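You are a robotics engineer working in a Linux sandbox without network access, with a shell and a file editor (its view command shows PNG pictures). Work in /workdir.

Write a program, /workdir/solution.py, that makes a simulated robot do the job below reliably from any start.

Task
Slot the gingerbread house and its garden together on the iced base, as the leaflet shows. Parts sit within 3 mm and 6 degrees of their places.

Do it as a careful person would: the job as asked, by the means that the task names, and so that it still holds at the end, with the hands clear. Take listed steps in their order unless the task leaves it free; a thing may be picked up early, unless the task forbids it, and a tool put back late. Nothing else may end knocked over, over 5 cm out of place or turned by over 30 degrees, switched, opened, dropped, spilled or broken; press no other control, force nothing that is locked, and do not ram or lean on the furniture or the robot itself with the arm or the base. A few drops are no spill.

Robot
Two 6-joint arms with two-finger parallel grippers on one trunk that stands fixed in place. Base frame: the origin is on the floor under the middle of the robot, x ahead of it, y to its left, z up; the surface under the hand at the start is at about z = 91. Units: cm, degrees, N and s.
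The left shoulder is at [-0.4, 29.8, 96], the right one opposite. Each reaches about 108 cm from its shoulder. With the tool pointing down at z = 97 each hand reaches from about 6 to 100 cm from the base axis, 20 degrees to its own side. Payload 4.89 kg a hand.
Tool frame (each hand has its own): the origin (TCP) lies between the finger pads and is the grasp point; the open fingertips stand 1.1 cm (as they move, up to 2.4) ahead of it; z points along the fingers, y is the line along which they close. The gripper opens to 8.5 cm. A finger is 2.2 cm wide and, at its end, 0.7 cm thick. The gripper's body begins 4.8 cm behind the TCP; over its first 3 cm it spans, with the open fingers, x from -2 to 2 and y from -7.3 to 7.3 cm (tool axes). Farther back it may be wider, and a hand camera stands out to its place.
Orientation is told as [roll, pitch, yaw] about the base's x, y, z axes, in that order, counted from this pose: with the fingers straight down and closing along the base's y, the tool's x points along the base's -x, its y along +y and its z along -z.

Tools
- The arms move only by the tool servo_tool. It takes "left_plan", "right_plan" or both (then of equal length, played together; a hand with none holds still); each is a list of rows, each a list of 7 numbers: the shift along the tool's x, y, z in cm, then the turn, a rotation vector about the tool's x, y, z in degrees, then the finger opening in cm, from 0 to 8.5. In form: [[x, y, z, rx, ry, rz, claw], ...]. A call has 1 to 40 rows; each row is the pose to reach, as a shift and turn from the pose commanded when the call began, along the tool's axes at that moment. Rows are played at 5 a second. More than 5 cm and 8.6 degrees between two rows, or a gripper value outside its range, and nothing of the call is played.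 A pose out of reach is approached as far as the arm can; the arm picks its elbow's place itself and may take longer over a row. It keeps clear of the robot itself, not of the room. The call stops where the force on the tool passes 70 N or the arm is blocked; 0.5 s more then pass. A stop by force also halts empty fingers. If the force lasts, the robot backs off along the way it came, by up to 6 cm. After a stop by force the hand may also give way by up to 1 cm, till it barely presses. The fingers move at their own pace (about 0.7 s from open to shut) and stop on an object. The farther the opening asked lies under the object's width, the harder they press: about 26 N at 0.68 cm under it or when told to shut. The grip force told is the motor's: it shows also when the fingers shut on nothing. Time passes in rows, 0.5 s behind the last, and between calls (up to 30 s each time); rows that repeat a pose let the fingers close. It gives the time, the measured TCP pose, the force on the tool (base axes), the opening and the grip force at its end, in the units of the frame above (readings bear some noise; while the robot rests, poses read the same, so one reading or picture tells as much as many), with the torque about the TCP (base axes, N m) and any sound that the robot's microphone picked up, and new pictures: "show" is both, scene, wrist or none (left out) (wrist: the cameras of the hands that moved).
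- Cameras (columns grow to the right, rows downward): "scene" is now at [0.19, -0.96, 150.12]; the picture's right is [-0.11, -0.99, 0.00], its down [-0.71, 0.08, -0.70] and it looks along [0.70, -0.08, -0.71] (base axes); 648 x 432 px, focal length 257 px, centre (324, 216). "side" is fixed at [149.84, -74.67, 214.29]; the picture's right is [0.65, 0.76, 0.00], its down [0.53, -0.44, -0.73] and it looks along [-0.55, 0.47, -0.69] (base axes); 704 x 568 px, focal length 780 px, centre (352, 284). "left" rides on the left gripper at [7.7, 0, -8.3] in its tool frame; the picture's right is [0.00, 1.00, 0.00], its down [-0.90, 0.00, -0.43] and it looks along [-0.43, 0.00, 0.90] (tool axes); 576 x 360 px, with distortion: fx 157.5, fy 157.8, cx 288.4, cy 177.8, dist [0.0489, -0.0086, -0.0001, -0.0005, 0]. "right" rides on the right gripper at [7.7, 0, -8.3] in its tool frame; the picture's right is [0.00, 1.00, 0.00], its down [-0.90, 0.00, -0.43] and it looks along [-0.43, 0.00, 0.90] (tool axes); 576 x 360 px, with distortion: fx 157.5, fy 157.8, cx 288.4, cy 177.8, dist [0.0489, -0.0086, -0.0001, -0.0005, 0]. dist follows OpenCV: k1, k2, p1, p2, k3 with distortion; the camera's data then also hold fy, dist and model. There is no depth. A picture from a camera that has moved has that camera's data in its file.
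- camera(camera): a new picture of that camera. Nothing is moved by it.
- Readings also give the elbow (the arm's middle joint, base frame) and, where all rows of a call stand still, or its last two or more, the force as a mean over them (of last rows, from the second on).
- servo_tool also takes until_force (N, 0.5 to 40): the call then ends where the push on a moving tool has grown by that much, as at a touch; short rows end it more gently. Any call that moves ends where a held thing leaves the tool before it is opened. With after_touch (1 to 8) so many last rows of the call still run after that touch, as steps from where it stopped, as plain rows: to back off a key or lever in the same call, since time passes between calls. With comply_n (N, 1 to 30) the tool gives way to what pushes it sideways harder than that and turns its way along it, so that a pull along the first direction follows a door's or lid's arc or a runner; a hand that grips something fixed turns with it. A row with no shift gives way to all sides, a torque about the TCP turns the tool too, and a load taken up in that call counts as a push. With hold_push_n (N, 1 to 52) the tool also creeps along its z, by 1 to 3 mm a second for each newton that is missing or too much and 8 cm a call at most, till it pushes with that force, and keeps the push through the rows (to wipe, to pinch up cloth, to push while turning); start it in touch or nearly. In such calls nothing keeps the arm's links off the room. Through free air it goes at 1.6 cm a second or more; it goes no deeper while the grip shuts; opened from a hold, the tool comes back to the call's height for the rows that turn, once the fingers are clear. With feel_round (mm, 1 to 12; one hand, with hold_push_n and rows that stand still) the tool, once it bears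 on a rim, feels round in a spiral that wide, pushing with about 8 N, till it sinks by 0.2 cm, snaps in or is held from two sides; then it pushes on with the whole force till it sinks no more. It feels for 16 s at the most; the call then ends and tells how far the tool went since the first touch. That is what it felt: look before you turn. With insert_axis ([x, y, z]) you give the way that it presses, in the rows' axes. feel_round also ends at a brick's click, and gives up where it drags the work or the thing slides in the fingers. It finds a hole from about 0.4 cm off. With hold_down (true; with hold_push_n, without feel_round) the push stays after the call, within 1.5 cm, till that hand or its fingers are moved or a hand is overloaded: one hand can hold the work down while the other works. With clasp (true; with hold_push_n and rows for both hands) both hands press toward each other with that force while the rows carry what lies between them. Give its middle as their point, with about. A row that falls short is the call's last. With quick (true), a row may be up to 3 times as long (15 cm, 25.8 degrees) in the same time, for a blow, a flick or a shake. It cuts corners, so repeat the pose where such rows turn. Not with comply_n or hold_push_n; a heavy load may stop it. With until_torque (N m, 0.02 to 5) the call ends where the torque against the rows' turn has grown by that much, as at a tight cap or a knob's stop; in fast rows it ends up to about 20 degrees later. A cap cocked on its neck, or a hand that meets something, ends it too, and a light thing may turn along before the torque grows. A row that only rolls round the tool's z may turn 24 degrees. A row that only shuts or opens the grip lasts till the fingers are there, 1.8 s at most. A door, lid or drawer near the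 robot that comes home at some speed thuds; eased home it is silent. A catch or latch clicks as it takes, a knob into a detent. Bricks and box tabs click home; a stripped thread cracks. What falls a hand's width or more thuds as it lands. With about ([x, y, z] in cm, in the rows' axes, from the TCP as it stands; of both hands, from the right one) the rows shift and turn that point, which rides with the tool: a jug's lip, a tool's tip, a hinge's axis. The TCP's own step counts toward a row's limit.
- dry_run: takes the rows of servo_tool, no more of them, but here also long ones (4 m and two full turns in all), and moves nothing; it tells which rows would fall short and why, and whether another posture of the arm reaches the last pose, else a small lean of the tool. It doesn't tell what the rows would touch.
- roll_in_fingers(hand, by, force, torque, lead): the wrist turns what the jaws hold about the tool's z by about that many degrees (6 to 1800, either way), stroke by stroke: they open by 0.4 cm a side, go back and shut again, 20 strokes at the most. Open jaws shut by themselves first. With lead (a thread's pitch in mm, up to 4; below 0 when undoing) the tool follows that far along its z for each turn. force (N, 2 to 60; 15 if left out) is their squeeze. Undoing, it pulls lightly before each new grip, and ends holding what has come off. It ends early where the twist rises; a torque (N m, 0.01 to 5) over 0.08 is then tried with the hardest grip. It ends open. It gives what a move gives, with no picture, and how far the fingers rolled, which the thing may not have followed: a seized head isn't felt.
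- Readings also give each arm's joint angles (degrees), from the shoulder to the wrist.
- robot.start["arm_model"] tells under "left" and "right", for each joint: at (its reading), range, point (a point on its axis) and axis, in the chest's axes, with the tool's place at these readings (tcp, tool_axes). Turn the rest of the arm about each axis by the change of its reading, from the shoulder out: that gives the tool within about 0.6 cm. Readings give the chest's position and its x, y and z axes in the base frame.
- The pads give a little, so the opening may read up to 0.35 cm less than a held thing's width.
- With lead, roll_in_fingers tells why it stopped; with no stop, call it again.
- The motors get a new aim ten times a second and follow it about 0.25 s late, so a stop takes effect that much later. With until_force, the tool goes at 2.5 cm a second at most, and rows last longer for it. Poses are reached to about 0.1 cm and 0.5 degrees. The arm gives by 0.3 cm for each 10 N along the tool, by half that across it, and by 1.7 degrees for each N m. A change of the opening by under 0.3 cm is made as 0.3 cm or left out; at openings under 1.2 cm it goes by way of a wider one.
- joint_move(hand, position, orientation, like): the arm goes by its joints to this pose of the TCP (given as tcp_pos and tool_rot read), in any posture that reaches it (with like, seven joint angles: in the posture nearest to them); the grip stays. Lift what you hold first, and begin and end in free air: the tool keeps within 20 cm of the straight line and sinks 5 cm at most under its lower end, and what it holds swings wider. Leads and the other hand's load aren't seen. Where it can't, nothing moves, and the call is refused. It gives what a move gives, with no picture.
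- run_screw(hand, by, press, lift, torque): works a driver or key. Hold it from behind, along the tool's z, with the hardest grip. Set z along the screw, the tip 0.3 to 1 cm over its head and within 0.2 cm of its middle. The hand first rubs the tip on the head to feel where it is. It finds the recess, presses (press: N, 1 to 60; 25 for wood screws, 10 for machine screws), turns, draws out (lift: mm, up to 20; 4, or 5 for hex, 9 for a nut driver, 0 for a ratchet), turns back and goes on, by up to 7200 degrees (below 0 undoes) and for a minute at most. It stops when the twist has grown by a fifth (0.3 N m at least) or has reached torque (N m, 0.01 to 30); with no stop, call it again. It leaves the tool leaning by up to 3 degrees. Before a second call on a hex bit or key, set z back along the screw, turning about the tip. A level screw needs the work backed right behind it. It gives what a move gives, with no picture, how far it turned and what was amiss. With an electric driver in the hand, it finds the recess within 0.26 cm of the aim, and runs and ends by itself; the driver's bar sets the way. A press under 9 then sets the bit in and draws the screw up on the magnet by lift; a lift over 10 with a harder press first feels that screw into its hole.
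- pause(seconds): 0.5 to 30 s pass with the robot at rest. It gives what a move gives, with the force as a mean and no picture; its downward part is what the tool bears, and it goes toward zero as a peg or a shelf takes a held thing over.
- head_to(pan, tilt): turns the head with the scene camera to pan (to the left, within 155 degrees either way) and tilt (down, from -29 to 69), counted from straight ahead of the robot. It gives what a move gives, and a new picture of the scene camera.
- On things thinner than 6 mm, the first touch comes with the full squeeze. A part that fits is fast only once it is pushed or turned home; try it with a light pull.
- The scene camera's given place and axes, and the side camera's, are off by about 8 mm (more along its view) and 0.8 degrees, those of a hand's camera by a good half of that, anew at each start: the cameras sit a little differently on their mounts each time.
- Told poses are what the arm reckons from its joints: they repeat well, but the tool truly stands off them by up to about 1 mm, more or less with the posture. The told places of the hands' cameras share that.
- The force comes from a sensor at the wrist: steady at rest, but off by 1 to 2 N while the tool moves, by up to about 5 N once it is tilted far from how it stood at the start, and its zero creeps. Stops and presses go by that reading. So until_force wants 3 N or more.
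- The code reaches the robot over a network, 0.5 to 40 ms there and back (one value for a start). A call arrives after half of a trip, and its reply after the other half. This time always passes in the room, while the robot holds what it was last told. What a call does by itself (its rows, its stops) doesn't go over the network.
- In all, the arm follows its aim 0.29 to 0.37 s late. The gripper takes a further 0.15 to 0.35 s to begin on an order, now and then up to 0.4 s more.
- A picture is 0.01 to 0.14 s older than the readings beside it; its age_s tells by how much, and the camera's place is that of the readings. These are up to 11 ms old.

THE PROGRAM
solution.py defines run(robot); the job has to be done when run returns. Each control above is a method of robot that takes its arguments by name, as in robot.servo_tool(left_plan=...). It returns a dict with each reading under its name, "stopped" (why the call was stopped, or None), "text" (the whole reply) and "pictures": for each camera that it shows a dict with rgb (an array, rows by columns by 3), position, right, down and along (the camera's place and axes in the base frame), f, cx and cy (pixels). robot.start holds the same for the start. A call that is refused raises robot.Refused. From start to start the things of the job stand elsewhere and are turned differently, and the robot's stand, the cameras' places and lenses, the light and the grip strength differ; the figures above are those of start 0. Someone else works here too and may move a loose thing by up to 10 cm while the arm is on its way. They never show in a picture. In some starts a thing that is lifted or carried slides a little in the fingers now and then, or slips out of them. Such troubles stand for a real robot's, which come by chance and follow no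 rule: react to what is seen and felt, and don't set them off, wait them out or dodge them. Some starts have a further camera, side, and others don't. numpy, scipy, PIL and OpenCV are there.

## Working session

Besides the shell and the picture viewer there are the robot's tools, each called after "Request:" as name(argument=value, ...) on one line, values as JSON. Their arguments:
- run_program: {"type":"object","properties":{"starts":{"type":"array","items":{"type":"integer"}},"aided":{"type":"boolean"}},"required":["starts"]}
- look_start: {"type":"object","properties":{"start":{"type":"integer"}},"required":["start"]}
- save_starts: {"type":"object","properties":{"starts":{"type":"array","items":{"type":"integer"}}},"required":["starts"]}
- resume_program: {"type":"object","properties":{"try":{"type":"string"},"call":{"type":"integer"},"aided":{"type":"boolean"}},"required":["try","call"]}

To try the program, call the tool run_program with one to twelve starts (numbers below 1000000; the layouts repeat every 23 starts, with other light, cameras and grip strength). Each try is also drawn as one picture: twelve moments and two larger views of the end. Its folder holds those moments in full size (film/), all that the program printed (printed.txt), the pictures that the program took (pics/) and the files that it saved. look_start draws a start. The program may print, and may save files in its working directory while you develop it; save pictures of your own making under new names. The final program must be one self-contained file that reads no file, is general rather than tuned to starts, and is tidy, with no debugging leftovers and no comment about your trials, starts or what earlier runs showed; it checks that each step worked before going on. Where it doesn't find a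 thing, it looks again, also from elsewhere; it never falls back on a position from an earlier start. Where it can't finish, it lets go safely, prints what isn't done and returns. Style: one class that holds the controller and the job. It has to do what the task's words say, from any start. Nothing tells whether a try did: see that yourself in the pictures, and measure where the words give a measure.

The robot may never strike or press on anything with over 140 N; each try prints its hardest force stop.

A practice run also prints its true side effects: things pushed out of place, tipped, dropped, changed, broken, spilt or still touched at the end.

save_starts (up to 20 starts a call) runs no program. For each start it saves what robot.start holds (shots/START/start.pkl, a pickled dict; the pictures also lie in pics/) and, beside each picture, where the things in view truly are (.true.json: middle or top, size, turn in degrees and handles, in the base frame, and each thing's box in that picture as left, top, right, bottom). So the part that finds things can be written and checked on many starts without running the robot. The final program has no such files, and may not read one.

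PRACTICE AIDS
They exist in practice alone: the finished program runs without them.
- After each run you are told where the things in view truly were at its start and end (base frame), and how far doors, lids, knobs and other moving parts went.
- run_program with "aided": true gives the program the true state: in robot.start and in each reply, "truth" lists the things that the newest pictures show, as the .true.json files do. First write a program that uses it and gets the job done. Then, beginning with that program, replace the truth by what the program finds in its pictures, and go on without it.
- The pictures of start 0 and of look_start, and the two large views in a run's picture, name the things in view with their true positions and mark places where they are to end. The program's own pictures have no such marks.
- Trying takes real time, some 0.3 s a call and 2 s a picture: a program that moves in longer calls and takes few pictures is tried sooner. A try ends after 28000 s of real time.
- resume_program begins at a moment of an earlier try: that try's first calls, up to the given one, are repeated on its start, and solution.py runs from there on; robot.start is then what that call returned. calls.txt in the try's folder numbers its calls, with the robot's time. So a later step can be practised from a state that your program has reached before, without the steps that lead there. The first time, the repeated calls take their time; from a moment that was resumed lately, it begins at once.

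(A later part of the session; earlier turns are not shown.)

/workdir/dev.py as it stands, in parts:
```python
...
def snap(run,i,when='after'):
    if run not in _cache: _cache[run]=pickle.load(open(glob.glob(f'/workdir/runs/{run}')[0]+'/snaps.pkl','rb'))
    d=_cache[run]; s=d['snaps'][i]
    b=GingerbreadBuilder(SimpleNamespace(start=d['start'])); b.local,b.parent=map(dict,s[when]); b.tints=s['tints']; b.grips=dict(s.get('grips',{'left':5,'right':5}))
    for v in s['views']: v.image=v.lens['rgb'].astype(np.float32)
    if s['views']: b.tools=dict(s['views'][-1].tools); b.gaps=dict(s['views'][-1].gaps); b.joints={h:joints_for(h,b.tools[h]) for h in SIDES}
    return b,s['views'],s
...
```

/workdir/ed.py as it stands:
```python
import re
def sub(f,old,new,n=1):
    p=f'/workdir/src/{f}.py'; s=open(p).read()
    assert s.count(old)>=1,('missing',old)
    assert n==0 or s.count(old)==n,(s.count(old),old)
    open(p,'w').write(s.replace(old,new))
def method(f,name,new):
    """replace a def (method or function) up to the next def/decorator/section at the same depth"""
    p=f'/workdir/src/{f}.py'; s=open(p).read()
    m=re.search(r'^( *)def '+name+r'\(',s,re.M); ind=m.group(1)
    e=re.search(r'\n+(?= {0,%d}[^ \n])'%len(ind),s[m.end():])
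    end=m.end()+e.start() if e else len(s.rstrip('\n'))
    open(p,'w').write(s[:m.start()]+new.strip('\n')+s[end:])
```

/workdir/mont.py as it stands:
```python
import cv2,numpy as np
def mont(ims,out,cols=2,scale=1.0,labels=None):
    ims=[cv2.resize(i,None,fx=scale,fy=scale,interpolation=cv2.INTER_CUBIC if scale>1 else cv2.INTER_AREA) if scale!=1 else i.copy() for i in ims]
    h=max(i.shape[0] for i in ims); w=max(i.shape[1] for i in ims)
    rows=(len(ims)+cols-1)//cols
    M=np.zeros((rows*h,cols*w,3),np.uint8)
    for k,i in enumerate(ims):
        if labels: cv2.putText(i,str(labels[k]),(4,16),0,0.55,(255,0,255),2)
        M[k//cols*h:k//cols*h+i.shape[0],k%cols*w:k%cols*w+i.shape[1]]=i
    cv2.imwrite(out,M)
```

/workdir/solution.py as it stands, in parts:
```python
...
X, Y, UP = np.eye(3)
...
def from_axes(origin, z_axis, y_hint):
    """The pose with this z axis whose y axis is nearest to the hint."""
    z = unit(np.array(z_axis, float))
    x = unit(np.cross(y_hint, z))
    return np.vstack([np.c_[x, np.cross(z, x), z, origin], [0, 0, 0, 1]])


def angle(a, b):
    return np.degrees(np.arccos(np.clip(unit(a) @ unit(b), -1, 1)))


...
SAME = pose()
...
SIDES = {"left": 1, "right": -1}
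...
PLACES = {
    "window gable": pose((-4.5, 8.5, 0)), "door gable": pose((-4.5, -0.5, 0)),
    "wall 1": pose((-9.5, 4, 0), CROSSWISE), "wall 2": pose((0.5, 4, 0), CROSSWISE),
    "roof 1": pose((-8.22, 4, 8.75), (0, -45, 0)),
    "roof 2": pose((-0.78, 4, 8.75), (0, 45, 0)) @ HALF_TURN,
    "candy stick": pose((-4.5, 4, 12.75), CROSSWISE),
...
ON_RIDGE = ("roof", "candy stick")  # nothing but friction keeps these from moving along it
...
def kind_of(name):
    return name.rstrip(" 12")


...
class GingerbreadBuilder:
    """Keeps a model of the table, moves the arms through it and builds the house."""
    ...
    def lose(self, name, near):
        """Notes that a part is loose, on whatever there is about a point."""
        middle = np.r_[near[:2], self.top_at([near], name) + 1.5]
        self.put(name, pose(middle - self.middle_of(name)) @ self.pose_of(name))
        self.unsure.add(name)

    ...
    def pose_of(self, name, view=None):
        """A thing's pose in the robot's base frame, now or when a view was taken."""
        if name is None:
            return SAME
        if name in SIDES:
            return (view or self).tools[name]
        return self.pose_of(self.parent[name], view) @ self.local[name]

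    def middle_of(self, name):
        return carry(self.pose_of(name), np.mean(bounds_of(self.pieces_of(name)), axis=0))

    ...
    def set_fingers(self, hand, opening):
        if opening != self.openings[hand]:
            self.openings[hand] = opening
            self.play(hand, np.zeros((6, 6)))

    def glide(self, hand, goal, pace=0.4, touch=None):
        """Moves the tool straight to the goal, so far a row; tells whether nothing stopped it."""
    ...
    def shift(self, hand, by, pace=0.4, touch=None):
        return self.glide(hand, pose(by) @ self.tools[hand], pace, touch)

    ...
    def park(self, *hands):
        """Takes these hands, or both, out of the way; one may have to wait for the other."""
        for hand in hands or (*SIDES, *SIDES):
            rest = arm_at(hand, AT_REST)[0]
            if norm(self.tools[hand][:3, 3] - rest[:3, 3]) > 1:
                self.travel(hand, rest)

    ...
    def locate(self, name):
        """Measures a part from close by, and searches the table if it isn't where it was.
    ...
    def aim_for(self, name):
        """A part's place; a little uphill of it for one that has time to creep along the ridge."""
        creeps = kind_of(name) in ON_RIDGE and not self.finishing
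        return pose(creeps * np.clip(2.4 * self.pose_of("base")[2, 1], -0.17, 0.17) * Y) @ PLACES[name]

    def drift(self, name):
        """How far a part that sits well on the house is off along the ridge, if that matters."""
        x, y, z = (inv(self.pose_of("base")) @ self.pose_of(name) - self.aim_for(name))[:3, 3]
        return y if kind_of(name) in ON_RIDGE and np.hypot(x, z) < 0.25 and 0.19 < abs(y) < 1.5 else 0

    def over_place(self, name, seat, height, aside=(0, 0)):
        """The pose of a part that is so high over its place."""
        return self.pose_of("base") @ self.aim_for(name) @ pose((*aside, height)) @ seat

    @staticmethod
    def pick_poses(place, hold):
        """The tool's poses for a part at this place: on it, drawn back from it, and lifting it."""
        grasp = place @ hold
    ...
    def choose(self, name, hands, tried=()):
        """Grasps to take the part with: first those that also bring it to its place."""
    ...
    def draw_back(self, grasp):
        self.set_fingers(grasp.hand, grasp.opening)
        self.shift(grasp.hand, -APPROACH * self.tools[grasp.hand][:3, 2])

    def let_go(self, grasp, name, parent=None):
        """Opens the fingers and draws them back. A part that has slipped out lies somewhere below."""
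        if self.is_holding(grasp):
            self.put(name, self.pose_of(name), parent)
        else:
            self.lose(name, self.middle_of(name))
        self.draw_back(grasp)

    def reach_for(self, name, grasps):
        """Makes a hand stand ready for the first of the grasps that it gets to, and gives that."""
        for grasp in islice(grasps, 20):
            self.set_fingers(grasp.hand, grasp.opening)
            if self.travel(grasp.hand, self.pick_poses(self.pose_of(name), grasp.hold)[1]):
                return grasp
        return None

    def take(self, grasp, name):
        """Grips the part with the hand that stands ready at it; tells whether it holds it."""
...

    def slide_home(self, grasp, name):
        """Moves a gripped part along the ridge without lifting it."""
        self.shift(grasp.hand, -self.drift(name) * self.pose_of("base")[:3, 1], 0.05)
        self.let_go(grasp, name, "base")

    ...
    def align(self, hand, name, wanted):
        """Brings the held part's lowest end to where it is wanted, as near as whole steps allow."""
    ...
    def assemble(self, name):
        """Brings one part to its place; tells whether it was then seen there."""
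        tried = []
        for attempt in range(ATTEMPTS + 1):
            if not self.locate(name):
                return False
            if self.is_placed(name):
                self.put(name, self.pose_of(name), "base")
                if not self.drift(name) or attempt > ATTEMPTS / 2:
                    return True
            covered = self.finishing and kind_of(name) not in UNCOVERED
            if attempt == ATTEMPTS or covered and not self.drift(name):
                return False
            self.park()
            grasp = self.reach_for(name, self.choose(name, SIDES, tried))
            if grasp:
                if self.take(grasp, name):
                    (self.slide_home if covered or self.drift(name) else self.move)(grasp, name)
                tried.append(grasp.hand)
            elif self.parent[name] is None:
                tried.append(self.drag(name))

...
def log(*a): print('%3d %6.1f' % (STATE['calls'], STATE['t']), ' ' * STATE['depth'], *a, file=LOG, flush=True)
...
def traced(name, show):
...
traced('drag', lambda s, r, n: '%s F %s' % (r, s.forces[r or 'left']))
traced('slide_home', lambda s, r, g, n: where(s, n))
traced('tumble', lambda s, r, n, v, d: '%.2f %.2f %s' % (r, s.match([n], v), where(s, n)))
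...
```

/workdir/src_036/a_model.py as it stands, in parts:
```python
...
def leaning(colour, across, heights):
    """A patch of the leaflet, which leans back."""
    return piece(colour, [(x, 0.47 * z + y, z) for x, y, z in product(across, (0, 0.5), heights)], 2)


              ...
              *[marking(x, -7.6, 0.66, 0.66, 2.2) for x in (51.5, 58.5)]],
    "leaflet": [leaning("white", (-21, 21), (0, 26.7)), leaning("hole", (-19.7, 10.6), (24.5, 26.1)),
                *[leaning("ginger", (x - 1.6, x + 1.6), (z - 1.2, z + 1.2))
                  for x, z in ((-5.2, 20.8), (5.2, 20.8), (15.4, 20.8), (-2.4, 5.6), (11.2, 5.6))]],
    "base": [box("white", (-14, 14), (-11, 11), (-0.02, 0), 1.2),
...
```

```bash
cd /workdir && ./lgs 036_start16 730 800 | cut -c1-120; grep "FAILED" runs/036_start21/log.txt | cut -c1-90
```

```text
732 rec#144 window gable True off place [-0.03 -0. 0.05 0.16 0.12 0.06] [0.79, 0.98, 1.0, 0.0, 0.47] 
732 rec#146 door gable True off place [-0.04 0.01 0.04 0.03 0.16 -0.06] [1.0, 0.67, 0.47, 0.55, 0.57] 
732 rec#148 wall 1 True off place [-0.02 -0.1 0.37 1.37 0.85 0.67] [0.0, 0.94, 0.65, 0.0, 1.0] 
732 rec#150 wall 2 True off place [0.01 0. -0. -0.01 0.03 0.16] [1.0, 0.67, 0.4, 0.53, 1.0] 
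732 rec#152 roof 1 True off place [-0.07 0.05 0.06 0.06 -0.18 0.2 ] [0.4, 0.9, 0.72, 0.9, 0.79] 
732 rec#154 roof 2 True off place [-0.01 -0. 0. -0.08 0.2 0.26] [0.99, 0.73, 0.64, 0.37, 0.84] 
732 rec#156 candy stick True off place [0.05 0.03 -0.02 -4.24 0.49 -0.07] [0.79, 0.66, 0.81, 0.79, 0.81] 
732 rec#158 LT 1 True off place [0.02 -0.03 0.01 0.27 0.05 -0.14] [1.0, 0.83, 0.87, 0.8, 0.89] 
732 rec#160 LT 2 True off place [-0.01 0.04 -0.01 0.19 0.03 0.35] [0.76, 0.81, 0.84, 0.8, 0.88] 
732 rec#162 PT 1 True off place [-0.14 0.04 -0.03 0.22 0.13 -0.2 ] [0.83, 0.88, 0.9, 0.89, 0.55] 
732 rec#164 PT 2 True off place [-0.01 0.03 -0.02 -0.15 -0.01 -0.46] [0.61, 0.81, 0.93, 0.72, 0.84] 
732 rec#166 red lollipop True off place [-0.27 -0.2 0. 2.24 -3. 0. ] [0.67, 0.0, 0.0, 1.0, 0.87] 
732 rec#168 yellow lollipop True off place [0.02 0.03 0. -0.28 0.25 0. ] [0.95, 0.0, 0.0, 1.0, 1.0] 
732 rec#170 fence 1 True off place [0.03 0.01 0.09 0.21 -0.24 0.15] [1.0, 0.0, 0.0, 0.95, 0.0] 
732 rec#172 fence 2 True off place [-0.01 -0. 0.07 -0.51 -0.05 0.04] [0.98, 1.0, 1.0, 0.82, 0.92] 
738 rec#174 wall 1 True off place [0.02 0.05 0.16 -1.64 0.84 0.35] [0.0, 0.87, 0.95] 
738 assemble wall 1 ==== True 
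748 rec#176 window gable True off place [-0.02 -0.01 0.06 0.17 0.11 0.08] [0.74, 0.93, 0.94, 0.0, 0.33] 
748 rec#178 door gable True off place [-0.05 0.02 0.05 -0.12 0.18 -0.1 ] [1.0, 0.73, 0.4, 0.45, 0.67] 
748 rec#180 wall 1 True off place [-0.02 -0.09 0.41 1.31 0.52 0.64] [0.0, 0.82, 0.95, 0.0, 0.96] 
748 rec#182 wall 2 True off place [0.01 0.01 0.01 0.23 0.01 0.01] [1.0, 0.73, 0.6, 0.53, 0.93] 
748 rec#184 roof 1 True off place [-0.06 0.05 0.06 0.16 -0.13 0.02] [0.33, 0.86, 0.78, 0.88, 0.83] 
748 rec#186 roof 2 True off place [-0.02 -0.01 0.02 0. 0.07 0.2 ] [0.92, 0.72, 0.65, 0.52, 0.81] 
748 rec#188 candy stick True off place [0.05 0.01 0.01 -0.04 0.23 -0.16] [0.76, 0.58, 0.76, 0.76, 0.82] 
748 rec#190 LT 1 True off place [0.03 -0.04 0.01 0.08 0.08 -0.22] [1.0, 0.8, 0.86, 0.9, 0.86] 
748 rec#192 LT 2 True off place [-0. 0.07 -0. 0.28 0.05 0.53] [0.79, 0.83, 0.88, 0.93, 0.8] 
748 rec#194 PT 1 True off place [-0.13 0.03 -0.03 0.12 0.11 -0.2 ] [0.8, 0.91, 0.87, 0.91, 0.63] 
748 rec#196 PT 2 True off place [-0.02 0.03 -0.02 -0.2 0.03 -0.62] [0.72, 0.78, 0.93, 0.69, 0.84] 
748 rec#198 red lollipop True off place [-0.27 -0.22 0.02 2.46 -2.91 0. ] [0.53, 0.0, 0.0, 1.0, 0.8] 
748 rec#200 yellow lollipop True off place [0.02 0.02 0.01 -0.18 0.17 0. ] [0.94, 0.0, 0.0, 1.0, 1.0] 
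748 rec#202 fence 1 True off place [0.01 0. 0.08 0.2 -0.23 0.05] [0.95, 0.0, 0.0, 0.96, 0.0] 
748 rec#204 fence 2 True off place [-0.01 -0. 0.06 -0.46 -0.09 0.15] [0.98, 1.0, 1.0, 0.82, 0.9] 
754 rec#206 wall 1 True off place [0.05 0.06 0.26 -0.97 0.51 0.33] [0.0, 0.88, 0.95] 
754 assemble wall 1 ==== True 
764 rec#208 window gable True off place [-0.04 0.01 0.07 0.27 0.11 0.02] [0.72, 0.91, 0.8, 0.0, 0.47] 
764 rec#210 door gable True off place [-0.03 0.01 -0. -0.11 -0.04 0.04] [1.0, 0.67, 0.4, 0.5, 0.51] 
764 rec#212 wall 1 True off place [0.04 -0.01 0.01 1.38 0.14 -0.16] [0.0, 0.87, 0.55, 0.0, 0.96] 
764 rec#214 wall 2 True off place [0.02 0.01 0.01 0.09 0.02 0.16] [1.0, 0.75, 0.53, 0.53, 1.0] 
764 rec#216 roof 1 True off place [-0.06 0.03 0.08 0.14 -0.07 0.02] [0.27, 1.0, 0.77, 0.91, 0.8] 
764 rec#218 roof 2 True off place [0.01 -0. 0.01 -0.11 0.22 0.36] [0.93, 0.74, 0.65, 0.48, 0.79] 
764 rec#220 candy stick True off place [0.04 0.04 -0. -4.37 0.27 -0.07] [0.77, 0.63, 0.82, 0.83, 0.8] 
764 rec#222 LT 1 True off place [0.02 -0.03 0.01 0.22 0.09 -0.13] [1.0, 0.83, 0.88, 0.79, 0.88] 
764 rec#224 LT 2 True off place [-0.01 0.07 -0. 0.45 0.04 0.69] [0.82, 0.84, 0.83, 0.87, 0.88] 
764 rec#226 PT 1 True off place [-0.12 0.03 -0.02 0.11 0.09 -0.11] [0.81, 0.9, 0.96, 0.86, 0.57] 
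764 rec#228 PT 2 True off place [-0.01 0.01 -0.02 -0.39 0.03 -0.77] [0.73, 0.74, 0.93, 0.84, 0.88] 
764 rec#230 red lollipop True off place [-0.27 -0.22 0.01 2.37 -2.96 0. ] [0.53, 0.0, 0.0, 1.0, 1.0] 
764 rec#232 yellow lollipop True off place [0.02 0.01 0.01 -0.08 0.24 0. ] [0.97, 0.0, 0.0, 1.0, 1.0] 
764 rec#234 fence 1 True off place [0.01 0.01 0.08 0.2 -0.21 0.03] [0.97, 0.0, 0.0, 0.95, 0.0] 
764 rec#236 fence 2 True off place [-0.02 0. 0.03 -0. -0.04 0.07] [0.98, 1.0, 1.0, 0.82, 0.98] 
764 inspect [] (132s)
117  390.5     travel right FAILED to [ 49.53  15.36 103.44] 
268  930.0     travel left FAILED to [ 37.19   9.09 108.62] 
268  930.0     travel left FAILED to [ 39.27   4.69 112.9 ] 
268  930.0     travel left FAILED to [ 37.18   7.24 108.1 ] 
268  930.0     travel left FAILED to [ 37.45   7.06 109.39] 
271  954.5     travel left FAILED to [ 61.67  20.54 106.08] 
271  954.5     travel left FAILED to [ 61.86  20.29 107.44] 
409 1413.2     travel left FAILED to [66.82  0.21 99.01] 
409 1413.2     travel left FAILED to [ 70.24  -4.34 100.25] 
409 1413.2     travel left FAILED to [70.3  -3.99 98.52] 
409 1413.2     travel left FAILED to [ 69.85  -5.01 102.68] 
447 1539.0     travel left FAILED to [ 34.04 -15.   105.11] 
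684 2398.2     travel left FAILED to [ 44.27  19.78 100.45] 
684 2398.2     travel left FAILED to [48.99 17.3  98.9 ] 
684 2398.2     travel left FAILED to [ 44.18  19.61 101.25] 
```

```bash
cd /workdir && python3 - <<'E'
from ed import *
sub('a_model','''    "leaflet": [leaning("white", (-21, 21), (0, 26.7)), leaning("hole", (-19.7, 10.6), (24.5, 26.1)),
                *[leaning("ginger", (x - 1.6, x + 1.6), (z - 1.2, z + 1.2))
                  for x, z in ((-5.2, 20.8), (5.2, 20.8), (15.4, 20.8), (-2.4, 5.6), (11.2, 5.6))]],''',
'''    "leaflet": [leaning("paper", (-21, 21), (0, 26.7)), leaning("hole", (-19.7, 10.6), (24.5, 26.1)),
                *[leaning("hole", (x - 1.6, x + 1.6), (z - 1.2, z + 1.2))
                  for x, z in ((-5.2, 20.8), (5.2, 20.8), (15.4, 20.8), (-4.5, 12.5), (5, 12.5),
                               (-2.4, 5.6), (11.2, 5.6))]],''')
E
for d in runs/02[79]* runs/03*; do t=$(grep "calibrate right" $d/log.txt | awk '{print $NF}' | head -1); for c in red yellow; do echo "$(basename $d) tilt $t $c: $(grep "recognise#.*$c lollipop True off place" $d/log.txt | sed 's/.*off place \[\([^]]*\)\].*/\1/' | awk '{printf "(%.2f %.2f | %.1f) ", $1,$2, sqrt($4*$4+$5*$5)}')"; done; done | grep "("
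```

```text
027_start14 tilt 0.2 red: (0.10 -0.23 | 2.7) 
027_start14 tilt 0.2 yellow: (-0.03 0.05 | 0.6) 
027_start20 tilt 0.1 red: (-0.04 -0.03 | 0.6) 
027_start20 tilt 0.1 yellow: (-0.44 0.18 | 5.2) 
027_start7 tilt 3.6 red: (-0.15 0.06 | 1.7) 
027_start7 tilt 3.6 yellow: (-0.41 0.44 | 6.6) 
027_start8 tilt 0.2 red: (0.02 -0.01 | 0.3) 
027_start8 tilt 0.2 yellow: (-0.04 -0.02 | 0.5) 
029_start11 tilt 4.3 red: (-0.18 0.34 | 4.3) (-0.27 0.32 | 4.6) 
029_start11 tilt 4.3 yellow: (-0.09 0.40 | 4.5) (-0.08 0.35 | 3.9) 
029_start13 tilt 0.2 red: (-0.02 0.02 | 0.3) (-0.00 0.07 | 0.8) 
029_start13 tilt 0.2 yellow: (-0.28 0.21 | 3.9) (-0.31 0.28 | 4.6) 
029_start4 tilt 0.1 red: (-0.34 -0.35 | 5.4) (-0.33 -0.34 | 5.1) 
029_start4 tilt 0.1 yellow: (-0.02 -0.04 | 0.5) (0.02 -0.02 | 0.3) 
029_start6 tilt 0.1 red: (-0.03 -0.04 | 0.6) (0.00 -0.01 | 0.1) 
029_start6 tilt 0.1 yellow: (-0.00 -0.05 | 0.6) (0.02 -0.02 | 0.3) 
029_start9 tilt 3.5 red: (-0.36 0.05 | 3.9) (-0.33 -0.07 | 3.7) 
029_start9 tilt 3.5 yellow: (-0.06 -0.07 | 1.0) (-0.08 -0.09 | 1.2) 
030_start11 tilt 4.4 red: (-0.04 0.11 | 1.3) 
030_start11 tilt 4.4 yellow: (-0.11 0.25 | 3.0) 
030_start4 tilt 0.1 red: (-0.29 -0.13 | 3.5) (-0.40 -0.33 | 5.6) 
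030_start4 tilt 0.1 yellow: (-0.29 0.02 | 3.2) (-0.31 0.06 | 3.5) 
030_start9 tilt 3.5 red: (-0.35 -0.38 | 5.7) (-0.36 -0.41 | 6.0) 
030_start9 tilt 3.5 yellow: (-0.35 -0.14 | 4.2) (-0.32 -0.12 | 3.7) 
033_start5 tilt  red: (-0.01 -0.00 | 0.1) (0.03 0.02 | 0.5) 
033_start5 tilt  yellow: (0.46 -0.23 | 5.7) (0.46 -0.28 | 5.9) 
034_start0 tilt 0.0 red: (0.03 0.05 | 0.6) 
034_start0 tilt 0.0 yellow: (0.06 0.04 | 0.8) 
034_start1 tilt 0.1 red: (0.04 -0.02 | 0.5) 
034_start1 tilt 0.1 yellow: (-0.04 0.05 | 0.7) 
034_start10 tilt 0.1 red: (-0.03 0.02 | 0.4) 
034_start10 tilt 0.1 yellow: (0.40 -0.37 | 6.0) 
034_start15 tilt 5.5 red: (0.04 0.34 | 3.8) 
034_start15 tilt 5.5 yellow: (0.34 1.85 | 18.4) (-0.03 0.44 | 4.9) 
034_start2 tilt 0.0 yellow: (0.04 -0.02 | 0.5) 
036_start11 tilt 4.4 red: (-0.04 0.35 | 3.9) (-0.08 0.31 | 3.5) 
036_start11 tilt 4.4 yellow: (-0.09 0.40 | 4.6) (-0.11 0.36 | 4.1) 
036_start16 tilt 0.1 red: (-0.23 -0.20 | 3.3) (-0.27 -0.20 | 3.7) (-0.27 -0.22 | 3.8) (-0.27 -0.22 | 3.8) 
036_start16 tilt 0.1 yellow: (-0.03 0.00 | 0.3) (0.02 0.03 | 0.4) (0.02 0.02 | 0.2) (0.02 0.01 | 0.3) 
036_start2 tilt 0.1 red: (0.08 0.40 | 4.4) (0.39 0.43 | 6.4) 
036_start2 tilt 0.1 yellow: (0.06 -0.14 | 1.7) (-0.01 0.01 | 0.2) 
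036_start21 tilt 0.1 red: (0.05 0.02 | 0.6) (0.08 -0.00 | 0.9) 
036_start21 tilt 0.1 yellow: (0.00 0.06 | 0.7) (0.03 0.04 | 0.6) 
036_start3 tilt 3.2 red: (0.38 0.35 | 5.7) (0.37 0.39 | 6.0) (0.37 0.38 | 5.9) 
036_start3 tilt 3.2 yellow: (0.07 0.34 | 3.9) (0.07 0.31 | 3.5) (0.08 0.31 | 3.5) 
036_start6 tilt 0.0 red: (0.34 0.11 | 3.9) (0.39 0.24 | 4.9) 
036_start6 tilt 0.0 yellow: (-0.01 0.05 | 0.6) (-0.01 0.08 | 0.9) 
```

```bash
cd /workdir && ./lg 036_start2 564 660 | cut -c1-135
```

```text
564 find_stick#117 red lollipop 3.27 [0.12 0. 0.51 0.61 0.7 0.57 0.76] [-0. 0. -0.06 0.26 -0.41 -0.38] 
564 measure_stick red lollipop True at [37.01 -14.98 99.01] way [0.89 0.2 0.4 ] (5s)
568 measure_held#119 red lollipop True slip [-0. 0. -0.06 0.26 -0.41 -0.38] [1.0] 
570 measure_held#121 red lollipop True slip [-0. 0. -0.06 0.26 -0.41 -0.38] [0.88] 
576 align right red lollipop foot [0.04 -0.07 0.11] turn [-0.01 -0.2 -0.31] F [-1.42 -2.21 0.07] 
579 lower red lollipop height 1.14 F [-1.29 -2.3 1.39] grip 5.7 
582 measure_held#123 red lollipop True slip [-0. 0. -0.06 0.26 -0.41 -0.38] [0.77] 
588 align right red lollipop foot [0.03 0.03 0.14] turn [0.08 0.41 0.71] F [-1.53 -1.82 0.59] 
591 lower red lollipop height 1.13 F [-1.6 -2.45 1.33] grip 5.6 
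594 measure_held#125 red lollipop True slip [-0. 0. -0.06 0.26 -0.41 -0.38] [0.81] 
594 align right red lollipop foot [-0.02 0. 0.02] turn [-0.09 -0.05 0.03] F [-0.97 -2.06 0.16] 
597 lower red lollipop height 1.12 F [-0.89 -2.59 1.47] grip 5.9 
600 measure_held#127 red lollipop True slip [-0. 0. -0.06 0.26 -0.41 -0.38] [0.62] 
605 align right red lollipop foot [0.01 0.02 0.04] turn [-0.1 -0.03 0.05] F [-0.69 -1.53 0.5 ] 
608 lower red lollipop height -0.06 F [-0.3 -1.41 1.53] grip 6.2 
611 let_go red lollipop base off place [0.05 0.06 -0.05 -0.04 0.16 0.15] 
611 place red lollipop True lean 67 joints [28. 29. 115. 211. 80. -17.] (8s)
618 recognise#129 red lollipop True off place [0.08 0.4 -0.01 -4.36 0.84 0. ] [0.93, 1.0, 1.0] 
618 assemble red lollipop ==== True (17s)
625 find_stick#131 yellow lollipop 2.05 [0.86 0.5 0.68] mid [52.2 -11.96 92.57] yaw -25.8 tilt 66.8 
625 recognise#132 yellow lollipop True mid [52.2 -11.96 92.57] yaw -25.8 tilt 66.8 [0.97, 0.76, 0.68] 
630 set_fingers right ask 1.95 gap 2.23 grip 9.1 
630 take yellow lollipop right True gap 2.23 grip 9.1 lean 16 joints [21. 22. 89. 97. 94. -14.] F [1.28 0.52 -0.6 ] 
648 find_stick#133 yellow lollipop 3.01 [0.59 0.25 0. 0.21 0.53 0.69 0.75] [0.05 0. 0.14 0.38 -0.51 -0.42] 
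648 measure_stick yellow lollipop True at [36.99 -9. 98.99] way [0.78 0.07 0.62] (4s)
652 measure_held#135 yellow lollipop False slip [-0.04 -0.04 0.36 0.38 -0.51 -0.42] [0.52] 
653 measure_held#137 yellow lollipop True slip [-0.04 -0.04 0.36 0.38 -0.51 -0.42] [0.55] 
655 measure_held#139 yellow lollipop True slip [-0.04 -0.04 0.36 0.38 -0.51 -0.42] [0.52] 
```

```bash
cd /workdir && cat mkr ed.py && python3 - <<'E'
from ed import *
method('b2_job','drift','''    def drift(self, name):
        """How far a part that is in its place has crept along the ridge or tipped, if that matters.

        A lollipop that doesn't stand upright rolls into a corner of its hole. Only on a sloping base
        does it come to rest against a side.
        """
        x, y, z = (inv(self.pose_of("base")) @ self.pose_of(name) - self.aim_for(name))[:3, 3]
        if "lollipop" in name:
            limit = 0.42 if angle(self.pose_of("base")[:3, 2], UP) > 2 else 0.2
            return np.hypot(x, y) if abs(z) < 0.25 and limit < np.hypot(x, y) < 0.8 else 0
        return y if kind_of(name) in ON_RIDGE and np.hypot(x, z) < 0.25 and 0.19 < abs(y) < 1.5 else 0
''')
method('b2_job','slide_home','''    def ease_home(self, grasp, name):
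        """Stands a gripped lollipop upright, or moves a part along the ridge, without lifting it."""
        now, place = self.pose_of(name), self.over_place(name, SAME, 0)
        if "lollipop" in name:
            self.align(grasp.hand, name, from_axes(place[:3, 3], place[:3, 2], now[:3, 1]))
        else:
            self.shift(grasp.hand, -self.drift(name) * self.pose_of("base")[:3, 1], 0.05)
        self.let_go(grasp, name, "base")
''')
sub('b2_job','self.slide_home if','self.ease_home if')
sub('z_debug',"traced('slide_home'","traced('ease_home'")
sub('b2_job','''            self.lose(name, self.middle_of(name))
        self.draw_back(grasp)''','''            self.lose(name, self.middle_of(name))
        if "lollipop" in name and parent and GENTLE[0]:
            self.set_fingers(grasp.hand, grasp.width + 0.4)  # it comes to rest between the pads
        self.draw_back(grasp)''')
E
cat > src/z_lolli.py <<'E'

GENTLE = [True]
def lolli_build(self):
    for k in range(12):
        name = ("red lollipop", "yellow lollipop")[k % 2]
        GENTLE[0] = k % 6 < 4
        self.locate(name)
        self.park()
        grasp = self.reach_for(name, self.choose(name, SIDES))
        if grasp and self.take(grasp, name):
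            self.ease_home(grasp, name)
            log('GENTLE', GENTLE[0], 'F', self.forces[grasp.hand], 'closing', self.tools[grasp.hand][:3, 1] @ self.pose_of('base')[:3, :3])
    self.locate("red lollipop"); self.locate("yellow lollipop")
GingerbreadBuilder.build = lolli_build
E
./mkr 036_start2 "fence 2"; cat src/z_lolli.py >> solution.py; python3 -c "import solution"
```

```text
#!/usr/bin/env python3
# mkr RUN "part name": build solution.py that resumes at that part; prints the call number
import sys,pickle,os,glob
os.system('/workdir/mk')
S=pickle.load(open(glob.glob(f'/workdir/runs/{sys.argv[1]}')[0]+'/states.pkl','rb'))[sys.argv[2]]
open('/workdir/solution.py','a').write('RESUME = %r\n'%pickle.dumps((sys.argv[2],S))); print('call',S[0])
import re
def sub(f,old,new,n=1):
    p=f'/workdir/src/{f}.py'; s=open(p).read()
    assert s.count(old)>=1,('missing',old)
    assert n==0 or s.count(old)==n,(s.count(old),old)
    open(p,'w').write(s.replace(old,new))
def method(f,name,new):
    """replace a def (method or function) up to the next def/decorator/section at the same depth"""
    p=f'/workdir/src/{f}.py'; s=open(p).read()
    m=re.search(r'^( *)def '+name+r'\(',s,re.M); ind=m.group(1)
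    e=re.search(r'\n+(?= {0,%d}[^ \n])'%len(ind),s[m.end():])
    end=m.end()+e.start() if e else len(s.rstrip('\n'))
    open(p,'w').write(s[:m.start()]+new.strip('\n')+s[end:])
call 715
```

Request:
resume_program(try="036_start2", call=715)

```text
start 2: the program ran to its end; ended at 3155 s after 238 calls; force stops 0; side effects: none; picture: runs/037_start2/film.png
truly, at the start (base frame, cm): iced base middle [68.5, 1.5, 93.4], turned -89.0 degrees; window gable middle [82.5, 29.3, 99.1], turned -89.0 degrees; door gable middle [78.0, 29.2, 99.1], turned -89.0 degrees; gingerbread wall middle [73.5, 29.1, 95.5], turned -89.0 degrees; gingerbread roof middle [48.5, 5.5, 93.1], turned -20.0 degrees; gingerbread wall middle [69.0, 29.0, 95.5], turned -89.0 degrees; gingerbread roof middle [50.3, -22.2, 93.1], turned 7.0 degrees; candy stick middle [66.5, -26.0, 93.6], turned 1.0 degrees; lower tree half middle [79.8, -20.8, 96.9], turned -89.0 degrees; lower tree half middle [80.0, -30.8, 96.9], turned -89.0 degrees; pointed tree half middle [84.0, -20.7, 97.4], turned -89.0 degrees; pointed tree half middle [84.2, -30.7, 97.4], turned -89.0 degrees; gingerbread fence middle [75.6, -20.9, 94.8], turned -89.0 degrees; gingerbread fence middle [75.8, -30.8, 94.8], turned -89.0 degrees; red lollipop middle [85.6, -39.5, 91.8], turned -104.0 degrees; yellow lollipop middle [52.2, -11.9, 92.5], turned 121.0 degrees
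truly, at the end (base frame, cm): iced base middle [68.5, 1.5, 93.4], turned -89.0 degrees; window gable middle [76.9, 6.3, 100.0], turned -89.0 degrees; door gable middle [67.9, 6.1, 100.0], turned -89.0 degrees; gingerbread wall middle [72.4, 1.1, 97.6], turned 1.0 degrees; gingerbread roof middle [72.5, 1.7, 104.0], turned -89.0 degrees; gingerbread wall middle [72.3, 11.1, 97.6], turned 1.0 degrees; gingerbread roof middle [72.4, 10.6, 104.0], turned 91.0 degrees; candy stick middle [72.5, 6.2, 107.3], turned 91.0 degrees; lower tree half middle [74.1, -7.8, 97.8], turned -89.0 degrees; lower tree half middle [64.1, -8.0, 97.8], turned -89.0 degrees; pointed tree half middle [74.1, -7.8, 99.5], turned 1.0 degrees; pointed tree half middle [64.1, -7.9, 99.5], turned 1.0 degrees; gingerbread fence middle [59.1, 11.5, 95.7], turned -89.0 degrees; gingerbread fence middle [75.8, -30.8, 94.8], turned -89.0 degrees; red lollipop middle [62.8, 10.0, 96.6], turned -12.0 degrees; yellow lollipop middle [62.9, 1.9, 96.6], turned 122.0 degrees
cpu 56
```

```bash
cd /workdir && ./lg 037_start2 | grep "recognise#\|GENTLE\|take\|NO GR" | cut -c1-130
```

```text
722 recognise#1 red lollipop True off place [0.41 0.42 0.04 -4.62 4.48 0. ] [1.0, 1.0, 0.9] 
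728 take red lollipop left True gap 2.23 grip 9.4 lean 15 joints [21. 19. 94. 125. 98. 32.] F [0. -0.22 0.1 ] 
736 GENTLE True F [0.43 0.15 -0.91] closing [-0.98 -0.2 -0.08]
743 recognise#3 yellow lollipop True off place [-0.03 -0. 0.02 0.01 -0.27 0. ] [0.93, 1.0, 1.0] 
749 take yellow lollipop left True gap 2.23 grip 8.8 lean 15 joints [25. 22. 89. 126. 93. 13.] F [0.49 0.38 -0.13] 
758 GENTLE True F [0.15 0.25 -0.81] closing [-0.97 0.22 0.01]
764 recognise#5 red lollipop True off place [-0.04 0.01 0.05 -0.11 -0.47 0. ] [1.0, 1.0, 0.89] 
769 take red lollipop left True gap 2.23 grip 8.7 lean 15 joints [17. 16. 98. 129. 88. -7.] F [0.21 0.28 -0.41] 
775 GENTLE True F [0.02 0.82 -0.98] closing [-0.91 0.42 0.01]
782 recognise#7 yellow lollipop True off place [0.26 0.19 0. -2.13 2.89 0. ] [0.86, 0.97, 1.0] 
788 take yellow lollipop left True gap 2.23 grip 7.9 lean 15 joints [26. 23. 89. 126. 94. 13.] F [0.2 -0.28 -0.26] 
796 GENTLE True F [0.17 -0.07 -0.69] closing [-0.97 0.23 -0.05]
802 recognise#9 red lollipop True off place [-0.02 0.02 0.05 -0.22 -0.23 0. ] [1.0, 1.0, 0.89] 
807 take red lollipop left True gap 2.23 grip 8.4 lean 15 joints [17. 16. 98. 129. 88. -7.] F [0.17 0.69 -0.02] 
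811 GENTLE False F [0.27 0.79 -1.11] closing [-0.91 0.42 0.01]
818 recognise#11 yellow lollipop True off place [-0.01 0. 0.03 -0. -0.12 0. ] [0.92, 1.0, 0.97] 
824 take yellow lollipop left True gap 2.23 grip 8.8 lean 15 joints [25. 22. 89. 126. 93. 12.] F [0.58 -0.04 -0.51] 
832 GENTLE False F [0.57 0.58 -0.97] closing [-0.97 0.23 -0. ]
838 recognise#13 red lollipop True off place [0.03 -0.2 0.06 2.14 0.33 0. ] [1.0, 1.0, 0.9] 
843 take red lollipop left True gap 2.17 grip 7.3 lean 15 joints [18. 16. 98. 129. 92. 6.] F [0.22 -0.11 -0.32] 
849 GENTLE True F [0.39 0.57 -0.77] closing [-0.97 0.23 -0.01]
856 recognise#15 yellow lollipop True off place [0. 0.03 0.02 -0.28 0.02 0. ] [0.92, 1.0, 0.97] 
862 take yellow lollipop left True gap 2.23 grip 7.0 lean 15 joints [25. 22. 89. 126. 94. 13.] F [1.08 0.4 -0.08] 
867 GENTLE True F [0.14 0.42 -0.39] closing [-0.98 0.22 -0.01]
873 recognise#17 red lollipop True off place [-0.04 0.03 0.06 -0.31 -0.45 0. ] [0.97, 1.0, 0.88] 
878 take red lollipop left True gap 2.29 grip 8.1 lean 15 joints [17. 16. 98. 128. 88. -7.] F [0.03 0.43 -0.23] 
887 GENTLE True F [0.44 0.37 -1.06] closing [-0.91 0.42 0.02]
894 recognise#19 yellow lollipop True off place [0.06 0.04 0.03 -0.46 0.71 0. ] [0.93, 1.0, 0.98] 
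900 take yellow lollipop left True gap 2.23 grip 8.1 lean 15 joints [25. 22. 89. 126. 93. 13.] F [-0.32 0.59 0.09] 
909 GENTLE True F [0.59 0.4 -0.81] closing [-0.97 0.23 -0.02]
915 recognise#21 red lollipop True off place [0.41 0.19 0.05 -2.11 4.5 0. ] [1.0, 1.0, 0.93] 
920 take red lollipop left True gap 2.23 grip 8.4 lean 15 joints [21. 18. 94. 125. 98. 32.] F [0.57 0.47 -0.64] 
925 GENTLE False F [0.96 0.5 -0.82] closing [-0.98 -0.2 -0.08]
932 recognise#23 yellow lollipop True off place [-0.32 -0.23 0.02 2.56 -3.47 0. ] [0.95, 1.0, 0.97] 
938 take yellow lollipop left True gap 2.23 grip 8.4 lean 15 joints [25. 22. 90. 126. 93. 13.] F [0.26 0.34 -0.08] 
941 GENTLE False F [-0.25 0.47 -0.82] closing [-0.97 0.22 0.05]
947 recognise#25 red lollipop True off place [-0.04 0.02 0.05 -0.24 -0.39 0. ] [1.0, 1.0, 0.92] 
953 recognise#27 yellow lollipop True off place [0.05 0. 0.02 -0.04 0.53 0. ] [0.94, 1.0, 1.0] 
```

```bash
cd /workdir && python3 - <<'E'
from ed import *
sub('b2_job','''        if "lollipop" in name and parent and GENTLE[0]:
            self.set_fingers(grasp.hand, grasp.width + 0.4)  # it comes to rest between the pads
''','')
E
./mkr 036_start3 "fence 2"; cat src/z_lolli.py >> solution.py; python3 -c "import solution"
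```

```text
call 750
```

Request:
resume_program(try="036_start3", call=750)

```text
start 3: the program ran to its end; ended at 3219 s after 223 calls; force stops 0; side effects: none; picture: runs/038_start3/film.png
truly, at the start (base frame, cm): iced base middle [44.4, 17.0, 93.2], turned 113.0 degrees; window gable middle [82.6, 37.8, 99.1], turned -99.0 degrees; door gable middle [78.1, 38.5, 99.1], turned -99.0 degrees; gingerbread wall middle [73.7, 39.1, 95.5], turned -99.0 degrees; gingerbread roof middle [57.2, 46.8, 93.5], turned 141.0 degrees; gingerbread wall middle [69.2, 39.8, 95.5], turned -99.0 degrees; gingerbread roof middle [44.0, -11.9, 93.5], turned -127.0 degrees; candy stick middle [57.7, -14.1, 93.6], turned -9.0 degrees; lower tree half middle [71.7, -11.1, 96.9], turned -99.0 degrees; lower tree half middle [70.2, -21.0, 96.9], turned -99.0 degrees; pointed tree half middle [75.9, -11.7, 97.4], turned -99.0 degrees; pointed tree half middle [74.4, -21.6, 97.4], turned -99.0 degrees; gingerbread fence middle [67.6, -10.5, 94.8], turned -99.0 degrees; gingerbread fence middle [66.1, -20.4, 94.8], turned -99.0 degrees; red lollipop middle [68.5, 8.3, 93.0], turned 156.0 degrees; yellow lollipop middle [73.9, -1.2, 93.0], turned -123.0 degrees
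truly, at the end (base frame, cm): iced base middle [44.3, 17.0, 93.2], turned 113.0 degrees; window gable middle [37.8, 9.5, 99.5], turned 113.0 degrees; door gable middle [46.1, 13.0, 99.9], turned 113.0 degrees; gingerbread wall middle [40.2, 15.9, 97.1], turned -157.0 degrees; gingerbread roof middle [39.9, 15.4, 103.5], turned 110.0 degrees; gingerbread wall middle [44.0, 6.7, 97.4], turned -158.0 degrees; gingerbread roof middle [43.2, 7.1, 103.8], turned 115.0 degrees; candy stick middle [40.9, 11.1, 107.0], turned -74.0 degrees; lower tree half middle [35.3, 23.7, 97.0], turned 112.0 degrees; lower tree half middle [44.5, 27.6, 97.4], turned 112.0 degrees; pointed tree half middle [35.2, 23.7, 98.7], turned -158.0 degrees; pointed tree half middle [44.4, 27.6, 99.2], turned -157.0 degrees; gingerbread fence middle [56.4, 11.2, 96.2], turned 113.0 degrees; gingerbread fence middle [66.1, -20.4, 94.8], turned -99.0 degrees; red lollipop middle [52.1, 11.3, 96.8], turned -83.0 degrees; yellow lollipop middle [49.1, 18.7, 96.6], turned -98.0 degrees
cpu 61
```

```bash
cd /workdir && ./lg 038_start3 | grep "recognise#\|GENTLE\|NO GR" | cut -c1-130; python3 - <<'E'
from dev import *
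b,v,s=snap('038_start3',1); print(b.pose_of('base')[2,:3])
E
```

```text
757 recognise#1 red lollipop True off place [0.38 0.36 -0.03 -3.97 4.2 0. ] [1.0, 0.94, 1.0] 
771 GENTLE True F [-0.66 0.11 -1.12] closing [0.99 0.02 0.1 ]
777 recognise#3 yellow lollipop True off place [0.08 0.35 0. -3.85 0.88 0. ] [1.0, 0.88, 1.0] 
785 GENTLE True F [-0.48 0.44 -1.06] closing [1. 0.02 0.04]
791 recognise#5 red lollipop True off place [0.42 0.39 -0.01 -4.28 4.67 0. ] [1.0, 0.89, 0.95] 
804 GENTLE True F [-0.95 0.48 -1.61] closing [0.99 0.02 0.12]
810 recognise#7 yellow lollipop True off place [0.23 0.33 0. -3.68 2.48 0. ] [0.98, 0.78, 1.0] 
823 GENTLE True F [-0.91 -0.12 -1.85] closing [0.98 -0.2 0.05]
829 recognise#9 red lollipop True off place [0.3 0.4 -0.02 -4.4 3.33 0. ] [1.0, 0.91, 1.0] 
842 GENTLE False F [-0.8 0.35 -1.61] closing [1. 0.03 0.08]
848 recognise#11 yellow lollipop True off place [0.28 0.18 0. -1.94 3.04 0. ] [0.95, 0.77, 1.0] 
861 GENTLE False F [-0.88 0.69 -1.71] closing [0.98 -0.19 0.06]
867 recognise#13 red lollipop True off place [0.42 0.39 -0.02 -4.26 4.65 0. ] [0.98, 0.89, 0.98] 
880 GENTLE True F [-0.67 0.57 -1.51] closing [0.99 0.03 0.11]
886 recognise#15 yellow lollipop True off place [0.38 0.16 0.01 -1.81 4.18 0. ] [1.0, 0.9, 1.0] 
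897 GENTLE True F [-1. 0.35 -1.45] closing [0.98 -0.19 0.08]
903 recognise#17 red lollipop True off place [0.29 0.41 -0.02 -4.49 3.23 0. ] [1.0, 0.88, 0.97] 
914 GENTLE True F [-0.86 0.61 -1.7 ] closing [1. 0.02 0.08]
920 recognise#19 yellow lollipop True off place [0.39 0.33 -0. -3.6 4.27 0. ] [1.0, 0.83, 1.0] 
930 GENTLE True F [-1.11 0.11 -1.67] closing [0.98 -0.19 0.06]
936 recognise#21 red lollipop True off place [0.44 0.42 -0.02 -4.61 4.88 0. ] [0.97, 0.91, 0.93] 
945 GENTLE False F [-1.33 0.7 -1.88] closing [0.99 0.02 0.12]
951 recognise#23 yellow lollipop True off place [0.38 0.31 -0.01 -3.41 4.13 0. ] [1.0, 0.85, 1.0] 
961 GENTLE False F [-0.86 0.7 -1.8 ] closing [0.98 -0.19 0.08]
967 recognise#25 red lollipop True off place [0.3 0.4 -0.02 -4.44 3.29 0. ] [1.0, 0.88, 0.95] 
973 recognise#27 yellow lollipop True off place [0.21 0.31 0. -3.36 2.28 0. ] [0.98, 0.83, 1.0] 
[-0.03 -0.05  1.  ]
```

```bash
cd /workdir && python3 - <<'E'
from ed import *
method('b2_job','ease_home','''    def ease_home(self, grasp, name):
        """Stands a gripped lollipop upright, or moves a part along the ridge, without lifting it.

        On a sloping base the stick's end is set against the low side of its hole, which then props it.
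        """
        now, place = self.pose_of(name), self.over_place(name, SAME, 0)
        if "lollipop" in name:
            downhill = place[:3, :2] @ np.clip(-60 * place[2, :2], -1, 1)
            upright = from_axes(place[:3, 3] + BALL[0] * downhill, place[:3, 2] - BALL[1] * downhill, now[:3, 1])
            self.glide(grasp.hand, upright @ inv(self.local[name]), 0.07)
        else:
            self.shift(grasp.hand, -self.drift(name) * place[:3, :3] @ PLACES[name][1, :3], 0.05)
        self.let_go(grasp, name, "base")
''')
sub('b2_job','-self.drift(name) * place[:3, :3] @ PLACES[name][1, :3]','-self.drift(name) * self.pose_of("base")[:3, 1]')
E
cat > src/z_lolli.py <<'E'

BALL = [0, 0]
def lolli_build(self):
    for k in range(16):
        name = ("red lollipop", "yellow lollipop")[k % 2]
        BALL[:] = [(0.05, 0.06), (0.0, 0.04)][k // 4 % 2]
        self.locate(name)
        self.park()
        grasp = self.reach_for(name, self.choose(name, SIDES))
        if grasp and self.take(grasp, name):
            self.ease_home(grasp, name)
            log('GENTLE', BALL, 'F', self.forces[grasp.hand], 'closing', self.tools[grasp.hand][:3, 1] @ self.pose_of('base')[:3, :3])
    self.locate("red lollipop"); self.locate("yellow lollipop")
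GingerbreadBuilder.build = lolli_build
E
./mkr 036_start3 "fence 2"; cat src/z_lolli.py >> solution.py; python3 -c "import solution"
```

```text
call 750
```

Request:
resume_program(try="036_start3", call=750)

```text
start 3: the program ran to its end; ended at 3378 s after 238 calls; force stops 0; side effects: none; picture: runs/039_start3/film.png
truly, at the start (base frame, cm): iced base middle [44.4, 17.0, 93.2], turned 113.0 degrees; window gable middle [82.6, 37.8, 99.1], turned -99.0 degrees; door gable middle [78.1, 38.5, 99.1], turned -99.0 degrees; gingerbread wall middle [73.7, 39.1, 95.5], turned -99.0 degrees; gingerbread roof middle [57.2, 46.8, 93.5], turned 141.0 degrees; gingerbread wall middle [69.2, 39.8, 95.5], turned -99.0 degrees; gingerbread roof middle [44.0, -11.9, 93.5], turned -127.0 degrees; candy stick middle [57.7, -14.1, 93.6], turned -9.0 degrees; lower tree half middle [71.7, -11.1, 96.9], turned -99.0 degrees; lower tree half middle [70.2, -21.0, 96.9], turned -99.0 degrees; pointed tree half middle [75.9, -11.7, 97.4], turned -99.0 degrees; pointed tree half middle [74.4, -21.6, 97.4], turned -99.0 degrees; gingerbread fence middle [67.6, -10.5, 94.8], turned -99.0 degrees; gingerbread fence middle [66.1, -20.4, 94.8], turned -99.0 degrees; red lollipop middle [68.5, 8.3, 93.0], turned 156.0 degrees; yellow lollipop middle [73.9, -1.2, 93.0], turned -123.0 degrees
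truly, at the end (base frame, cm): iced base middle [44.3, 17.0, 93.2], turned 113.0 degrees; window gable middle [37.8, 9.6, 99.5], turned 113.0 degrees; door gable middle [46.0, 13.0, 99.9], turned 113.0 degrees; gingerbread wall middle [40.1, 16.0, 97.1], turned -157.0 degrees; gingerbread roof middle [39.9, 15.4, 103.5], turned 110.0 degrees; gingerbread wall middle [43.9, 6.7, 97.4], turned -157.0 degrees; gingerbread roof middle [43.2, 7.2, 103.8], turned 115.0 degrees; candy stick middle [40.9, 11.1, 107.0], turned -74.0 degrees; lower tree half middle [35.2, 23.7, 97.0], turned 112.0 degrees; lower tree half middle [44.5, 27.6, 97.4], turned 113.0 degrees; pointed tree half middle [35.1, 23.7, 98.7], turned -157.0 degrees; pointed tree half middle [44.4, 27.7, 99.2], turned -157.0 degrees; gingerbread fence middle [56.4, 11.3, 96.2], turned 113.0 degrees; gingerbread fence middle [66.1, -20.4, 94.8], turned -99.0 degrees; red lollipop middle [52.3, 11.4, 96.9], turned -81.0 degrees; yellow lollipop middle [49.1, 18.8, 96.6], turned -104.0 degrees
truly, parts that move: island top drawer slides from 0 (shut) to 418 (open) mm: 0 at the start, 0 to 0 on the way, 0 at the end
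cpu 80
```

```bash
cd /workdir && ./lg 039_start3 | grep "recognise#\|GENTLE\|NO GR\|let_go" | cut -c1-130 | sed 's/recognise#[0-9]*//; s/lollipop//; s/off place//; s/closing.*//' | cut -c1-60
```

```text
757  red  True  [0.4 0.37 -0.02 -4.07 4.36 0. ] [1.0, 0.91, 
766 let_go red  base  [0.08 0.04 -0.01 3.44 -3.82 0.51] 
766 GENTLE [0.05, 0.06] F [-1.33 0.48 -1.63] 
772  yellow  True  [0.06 0.35 -0.01 -3.82 0.64 0. ] [0.98, 0
780 let_go yellow  base  [-0.05 0.1 0. 3.31 -3.01 0.22] 
780 GENTLE [0.05, 0.06] F [-0.92 0.26 -1.34] 
786  red  True  [0.32 0.37 -0.02 -4.13 3.5 0. ] [0.98, 0.9, 
794 let_go red  base  [0.04 0.15 0.05 3.44 -3.9 0.18] 
794 GENTLE [0.05, 0.06] F [-1.03 0.6 -2.1 ] 
800  yellow  True  [0.05 0.34 -0.01 -3.78 0.55 0. ] [1.0, 0.
808 let_go yellow  base  [0.03 0.05 0.02 3.64 -3.19 0.57] 
808 GENTLE [0.05, 0.06] F [-1.06 0.18 -1.61] 
814  red  True  [0.19 0.39 -0.01 -4.3 2.06 0. ] [1.0, 0.9, 1
822 let_go red  base  [-0. -0.07 -0. 2.46 -2.47 0.44] 
822 GENTLE [0.0, 0.04] F [-0.58 0.08 -1.52] 
828  yellow  True  [0.1 0.35 -0.01 -3.82 1.15 0. ] [1.0, 0.8
836 let_go yellow  base  [-0.03 -0.01 -0.03 2.3 -2.26 -0.14]
836 GENTLE [0.0, 0.04] F [-1.05 1.03 -1.62] 
842  red  True  [0.12 0.4 -0.01 -4.39 1.35 0. ] [1.0, 0.91, 
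850 let_go red  base  [-0.09 -0.02 -0.02 2.31 -1.98 0.31] 
850 GENTLE [0.0, 0.04] F [-1.12 0.28 -1.51] 
856  yellow  True  [0.4 0.16 -0.01 -1.8 4.44 0. ] [1.0, 0.89
864 let_go yellow  base  [-0.08 0.08 0.01 2.35 -2.01 0.32] 
864 GENTLE [0.0, 0.04] F [-1.34 0.47 -1.58] 
870  red  True  [0.21 0.39 -0.02 -4.27 2.3 0. ] [1.0, 0.88, 
878 let_go red  base  [-0.01 0.12 0.03 3.54 -3.5 0.63] 
878 GENTLE [0.05, 0.06] F [-0.88 0.47 -1.64] 
884  yellow  True  [0.37 0.28 -0.01 -3.04 4.05 0. ] [1.0, 0.
892 let_go yellow  base  [-0.02 0.03 -0.01 3.48 -3.59 0.4 ] 
892 GENTLE [0.05, 0.06] F [-1.12 0.89 -1.86] 
898  red  True  [0.08 0.42 -0.01 -4.6 0.93 0. ] [1.0, 0.9, 0
906 let_go red  base  [-0.03 0. 0.01 3.71 -3.06 0.37] 
906 GENTLE [0.05, 0.06] F [-0.94 0.42 -1.68] 
912  yellow  True  [0.25 0.14 -0. -1.56 2.75 0. ] [1.0, 0.83
920 let_go yellow  base  [-0.01 0.11 0.08 3.41 -3.05 0. ] 
920 GENTLE [0.05, 0.06] F [-1.18 0.14 -1.93] 
926  red  True  [0.08 0.41 -0.02 -4.54 0.87 0. ] [1.0, 0.9, 
934 let_go red  base  [-0.05 0.06 -0.02 2.28 -2. -0.02] 
934 GENTLE [0.0, 0.04] F [-0.93 0.69 -1.77] 
940  yellow  True  [0.08 0.21 -0.01 -2.27 0.94 0. ] [0.97, 0
948 let_go yellow  base  [-0.04 -0.03 0.01 2.6 -2.47 -0.17] 
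948 GENTLE [0.0, 0.04] F [-1.03 0.68 -1.57] 
954  red  True  [0.1 0.41 -0. -4.52 1.07 0. ] [1.0, 0.88, 0.
962 let_go red  base  [-0.09 -0. -0.06 2.68 -2.18 0.51] 
962 GENTLE [0.0, 0.04] F [-0.91 0.54 -2.31] 
968  yellow  True  [0.08 0.09 -0.01 -0.95 0.85 0. ] [1.0, 0.
976 let_go yellow  base  [-0.06 0.04 0.01 2.14 -2.22 -0.03] 
976 GENTLE [0.0, 0.04] F [-0.68 0.03 -1.84] 
982  red  True  [0.09 0.12 -0. -1.36 1.02 0. ] [0.97, 0.92, 
988  yellow  True  [0.38 0.29 0. -3.2 4.19 0. ] [1.0, 0.81, 
```

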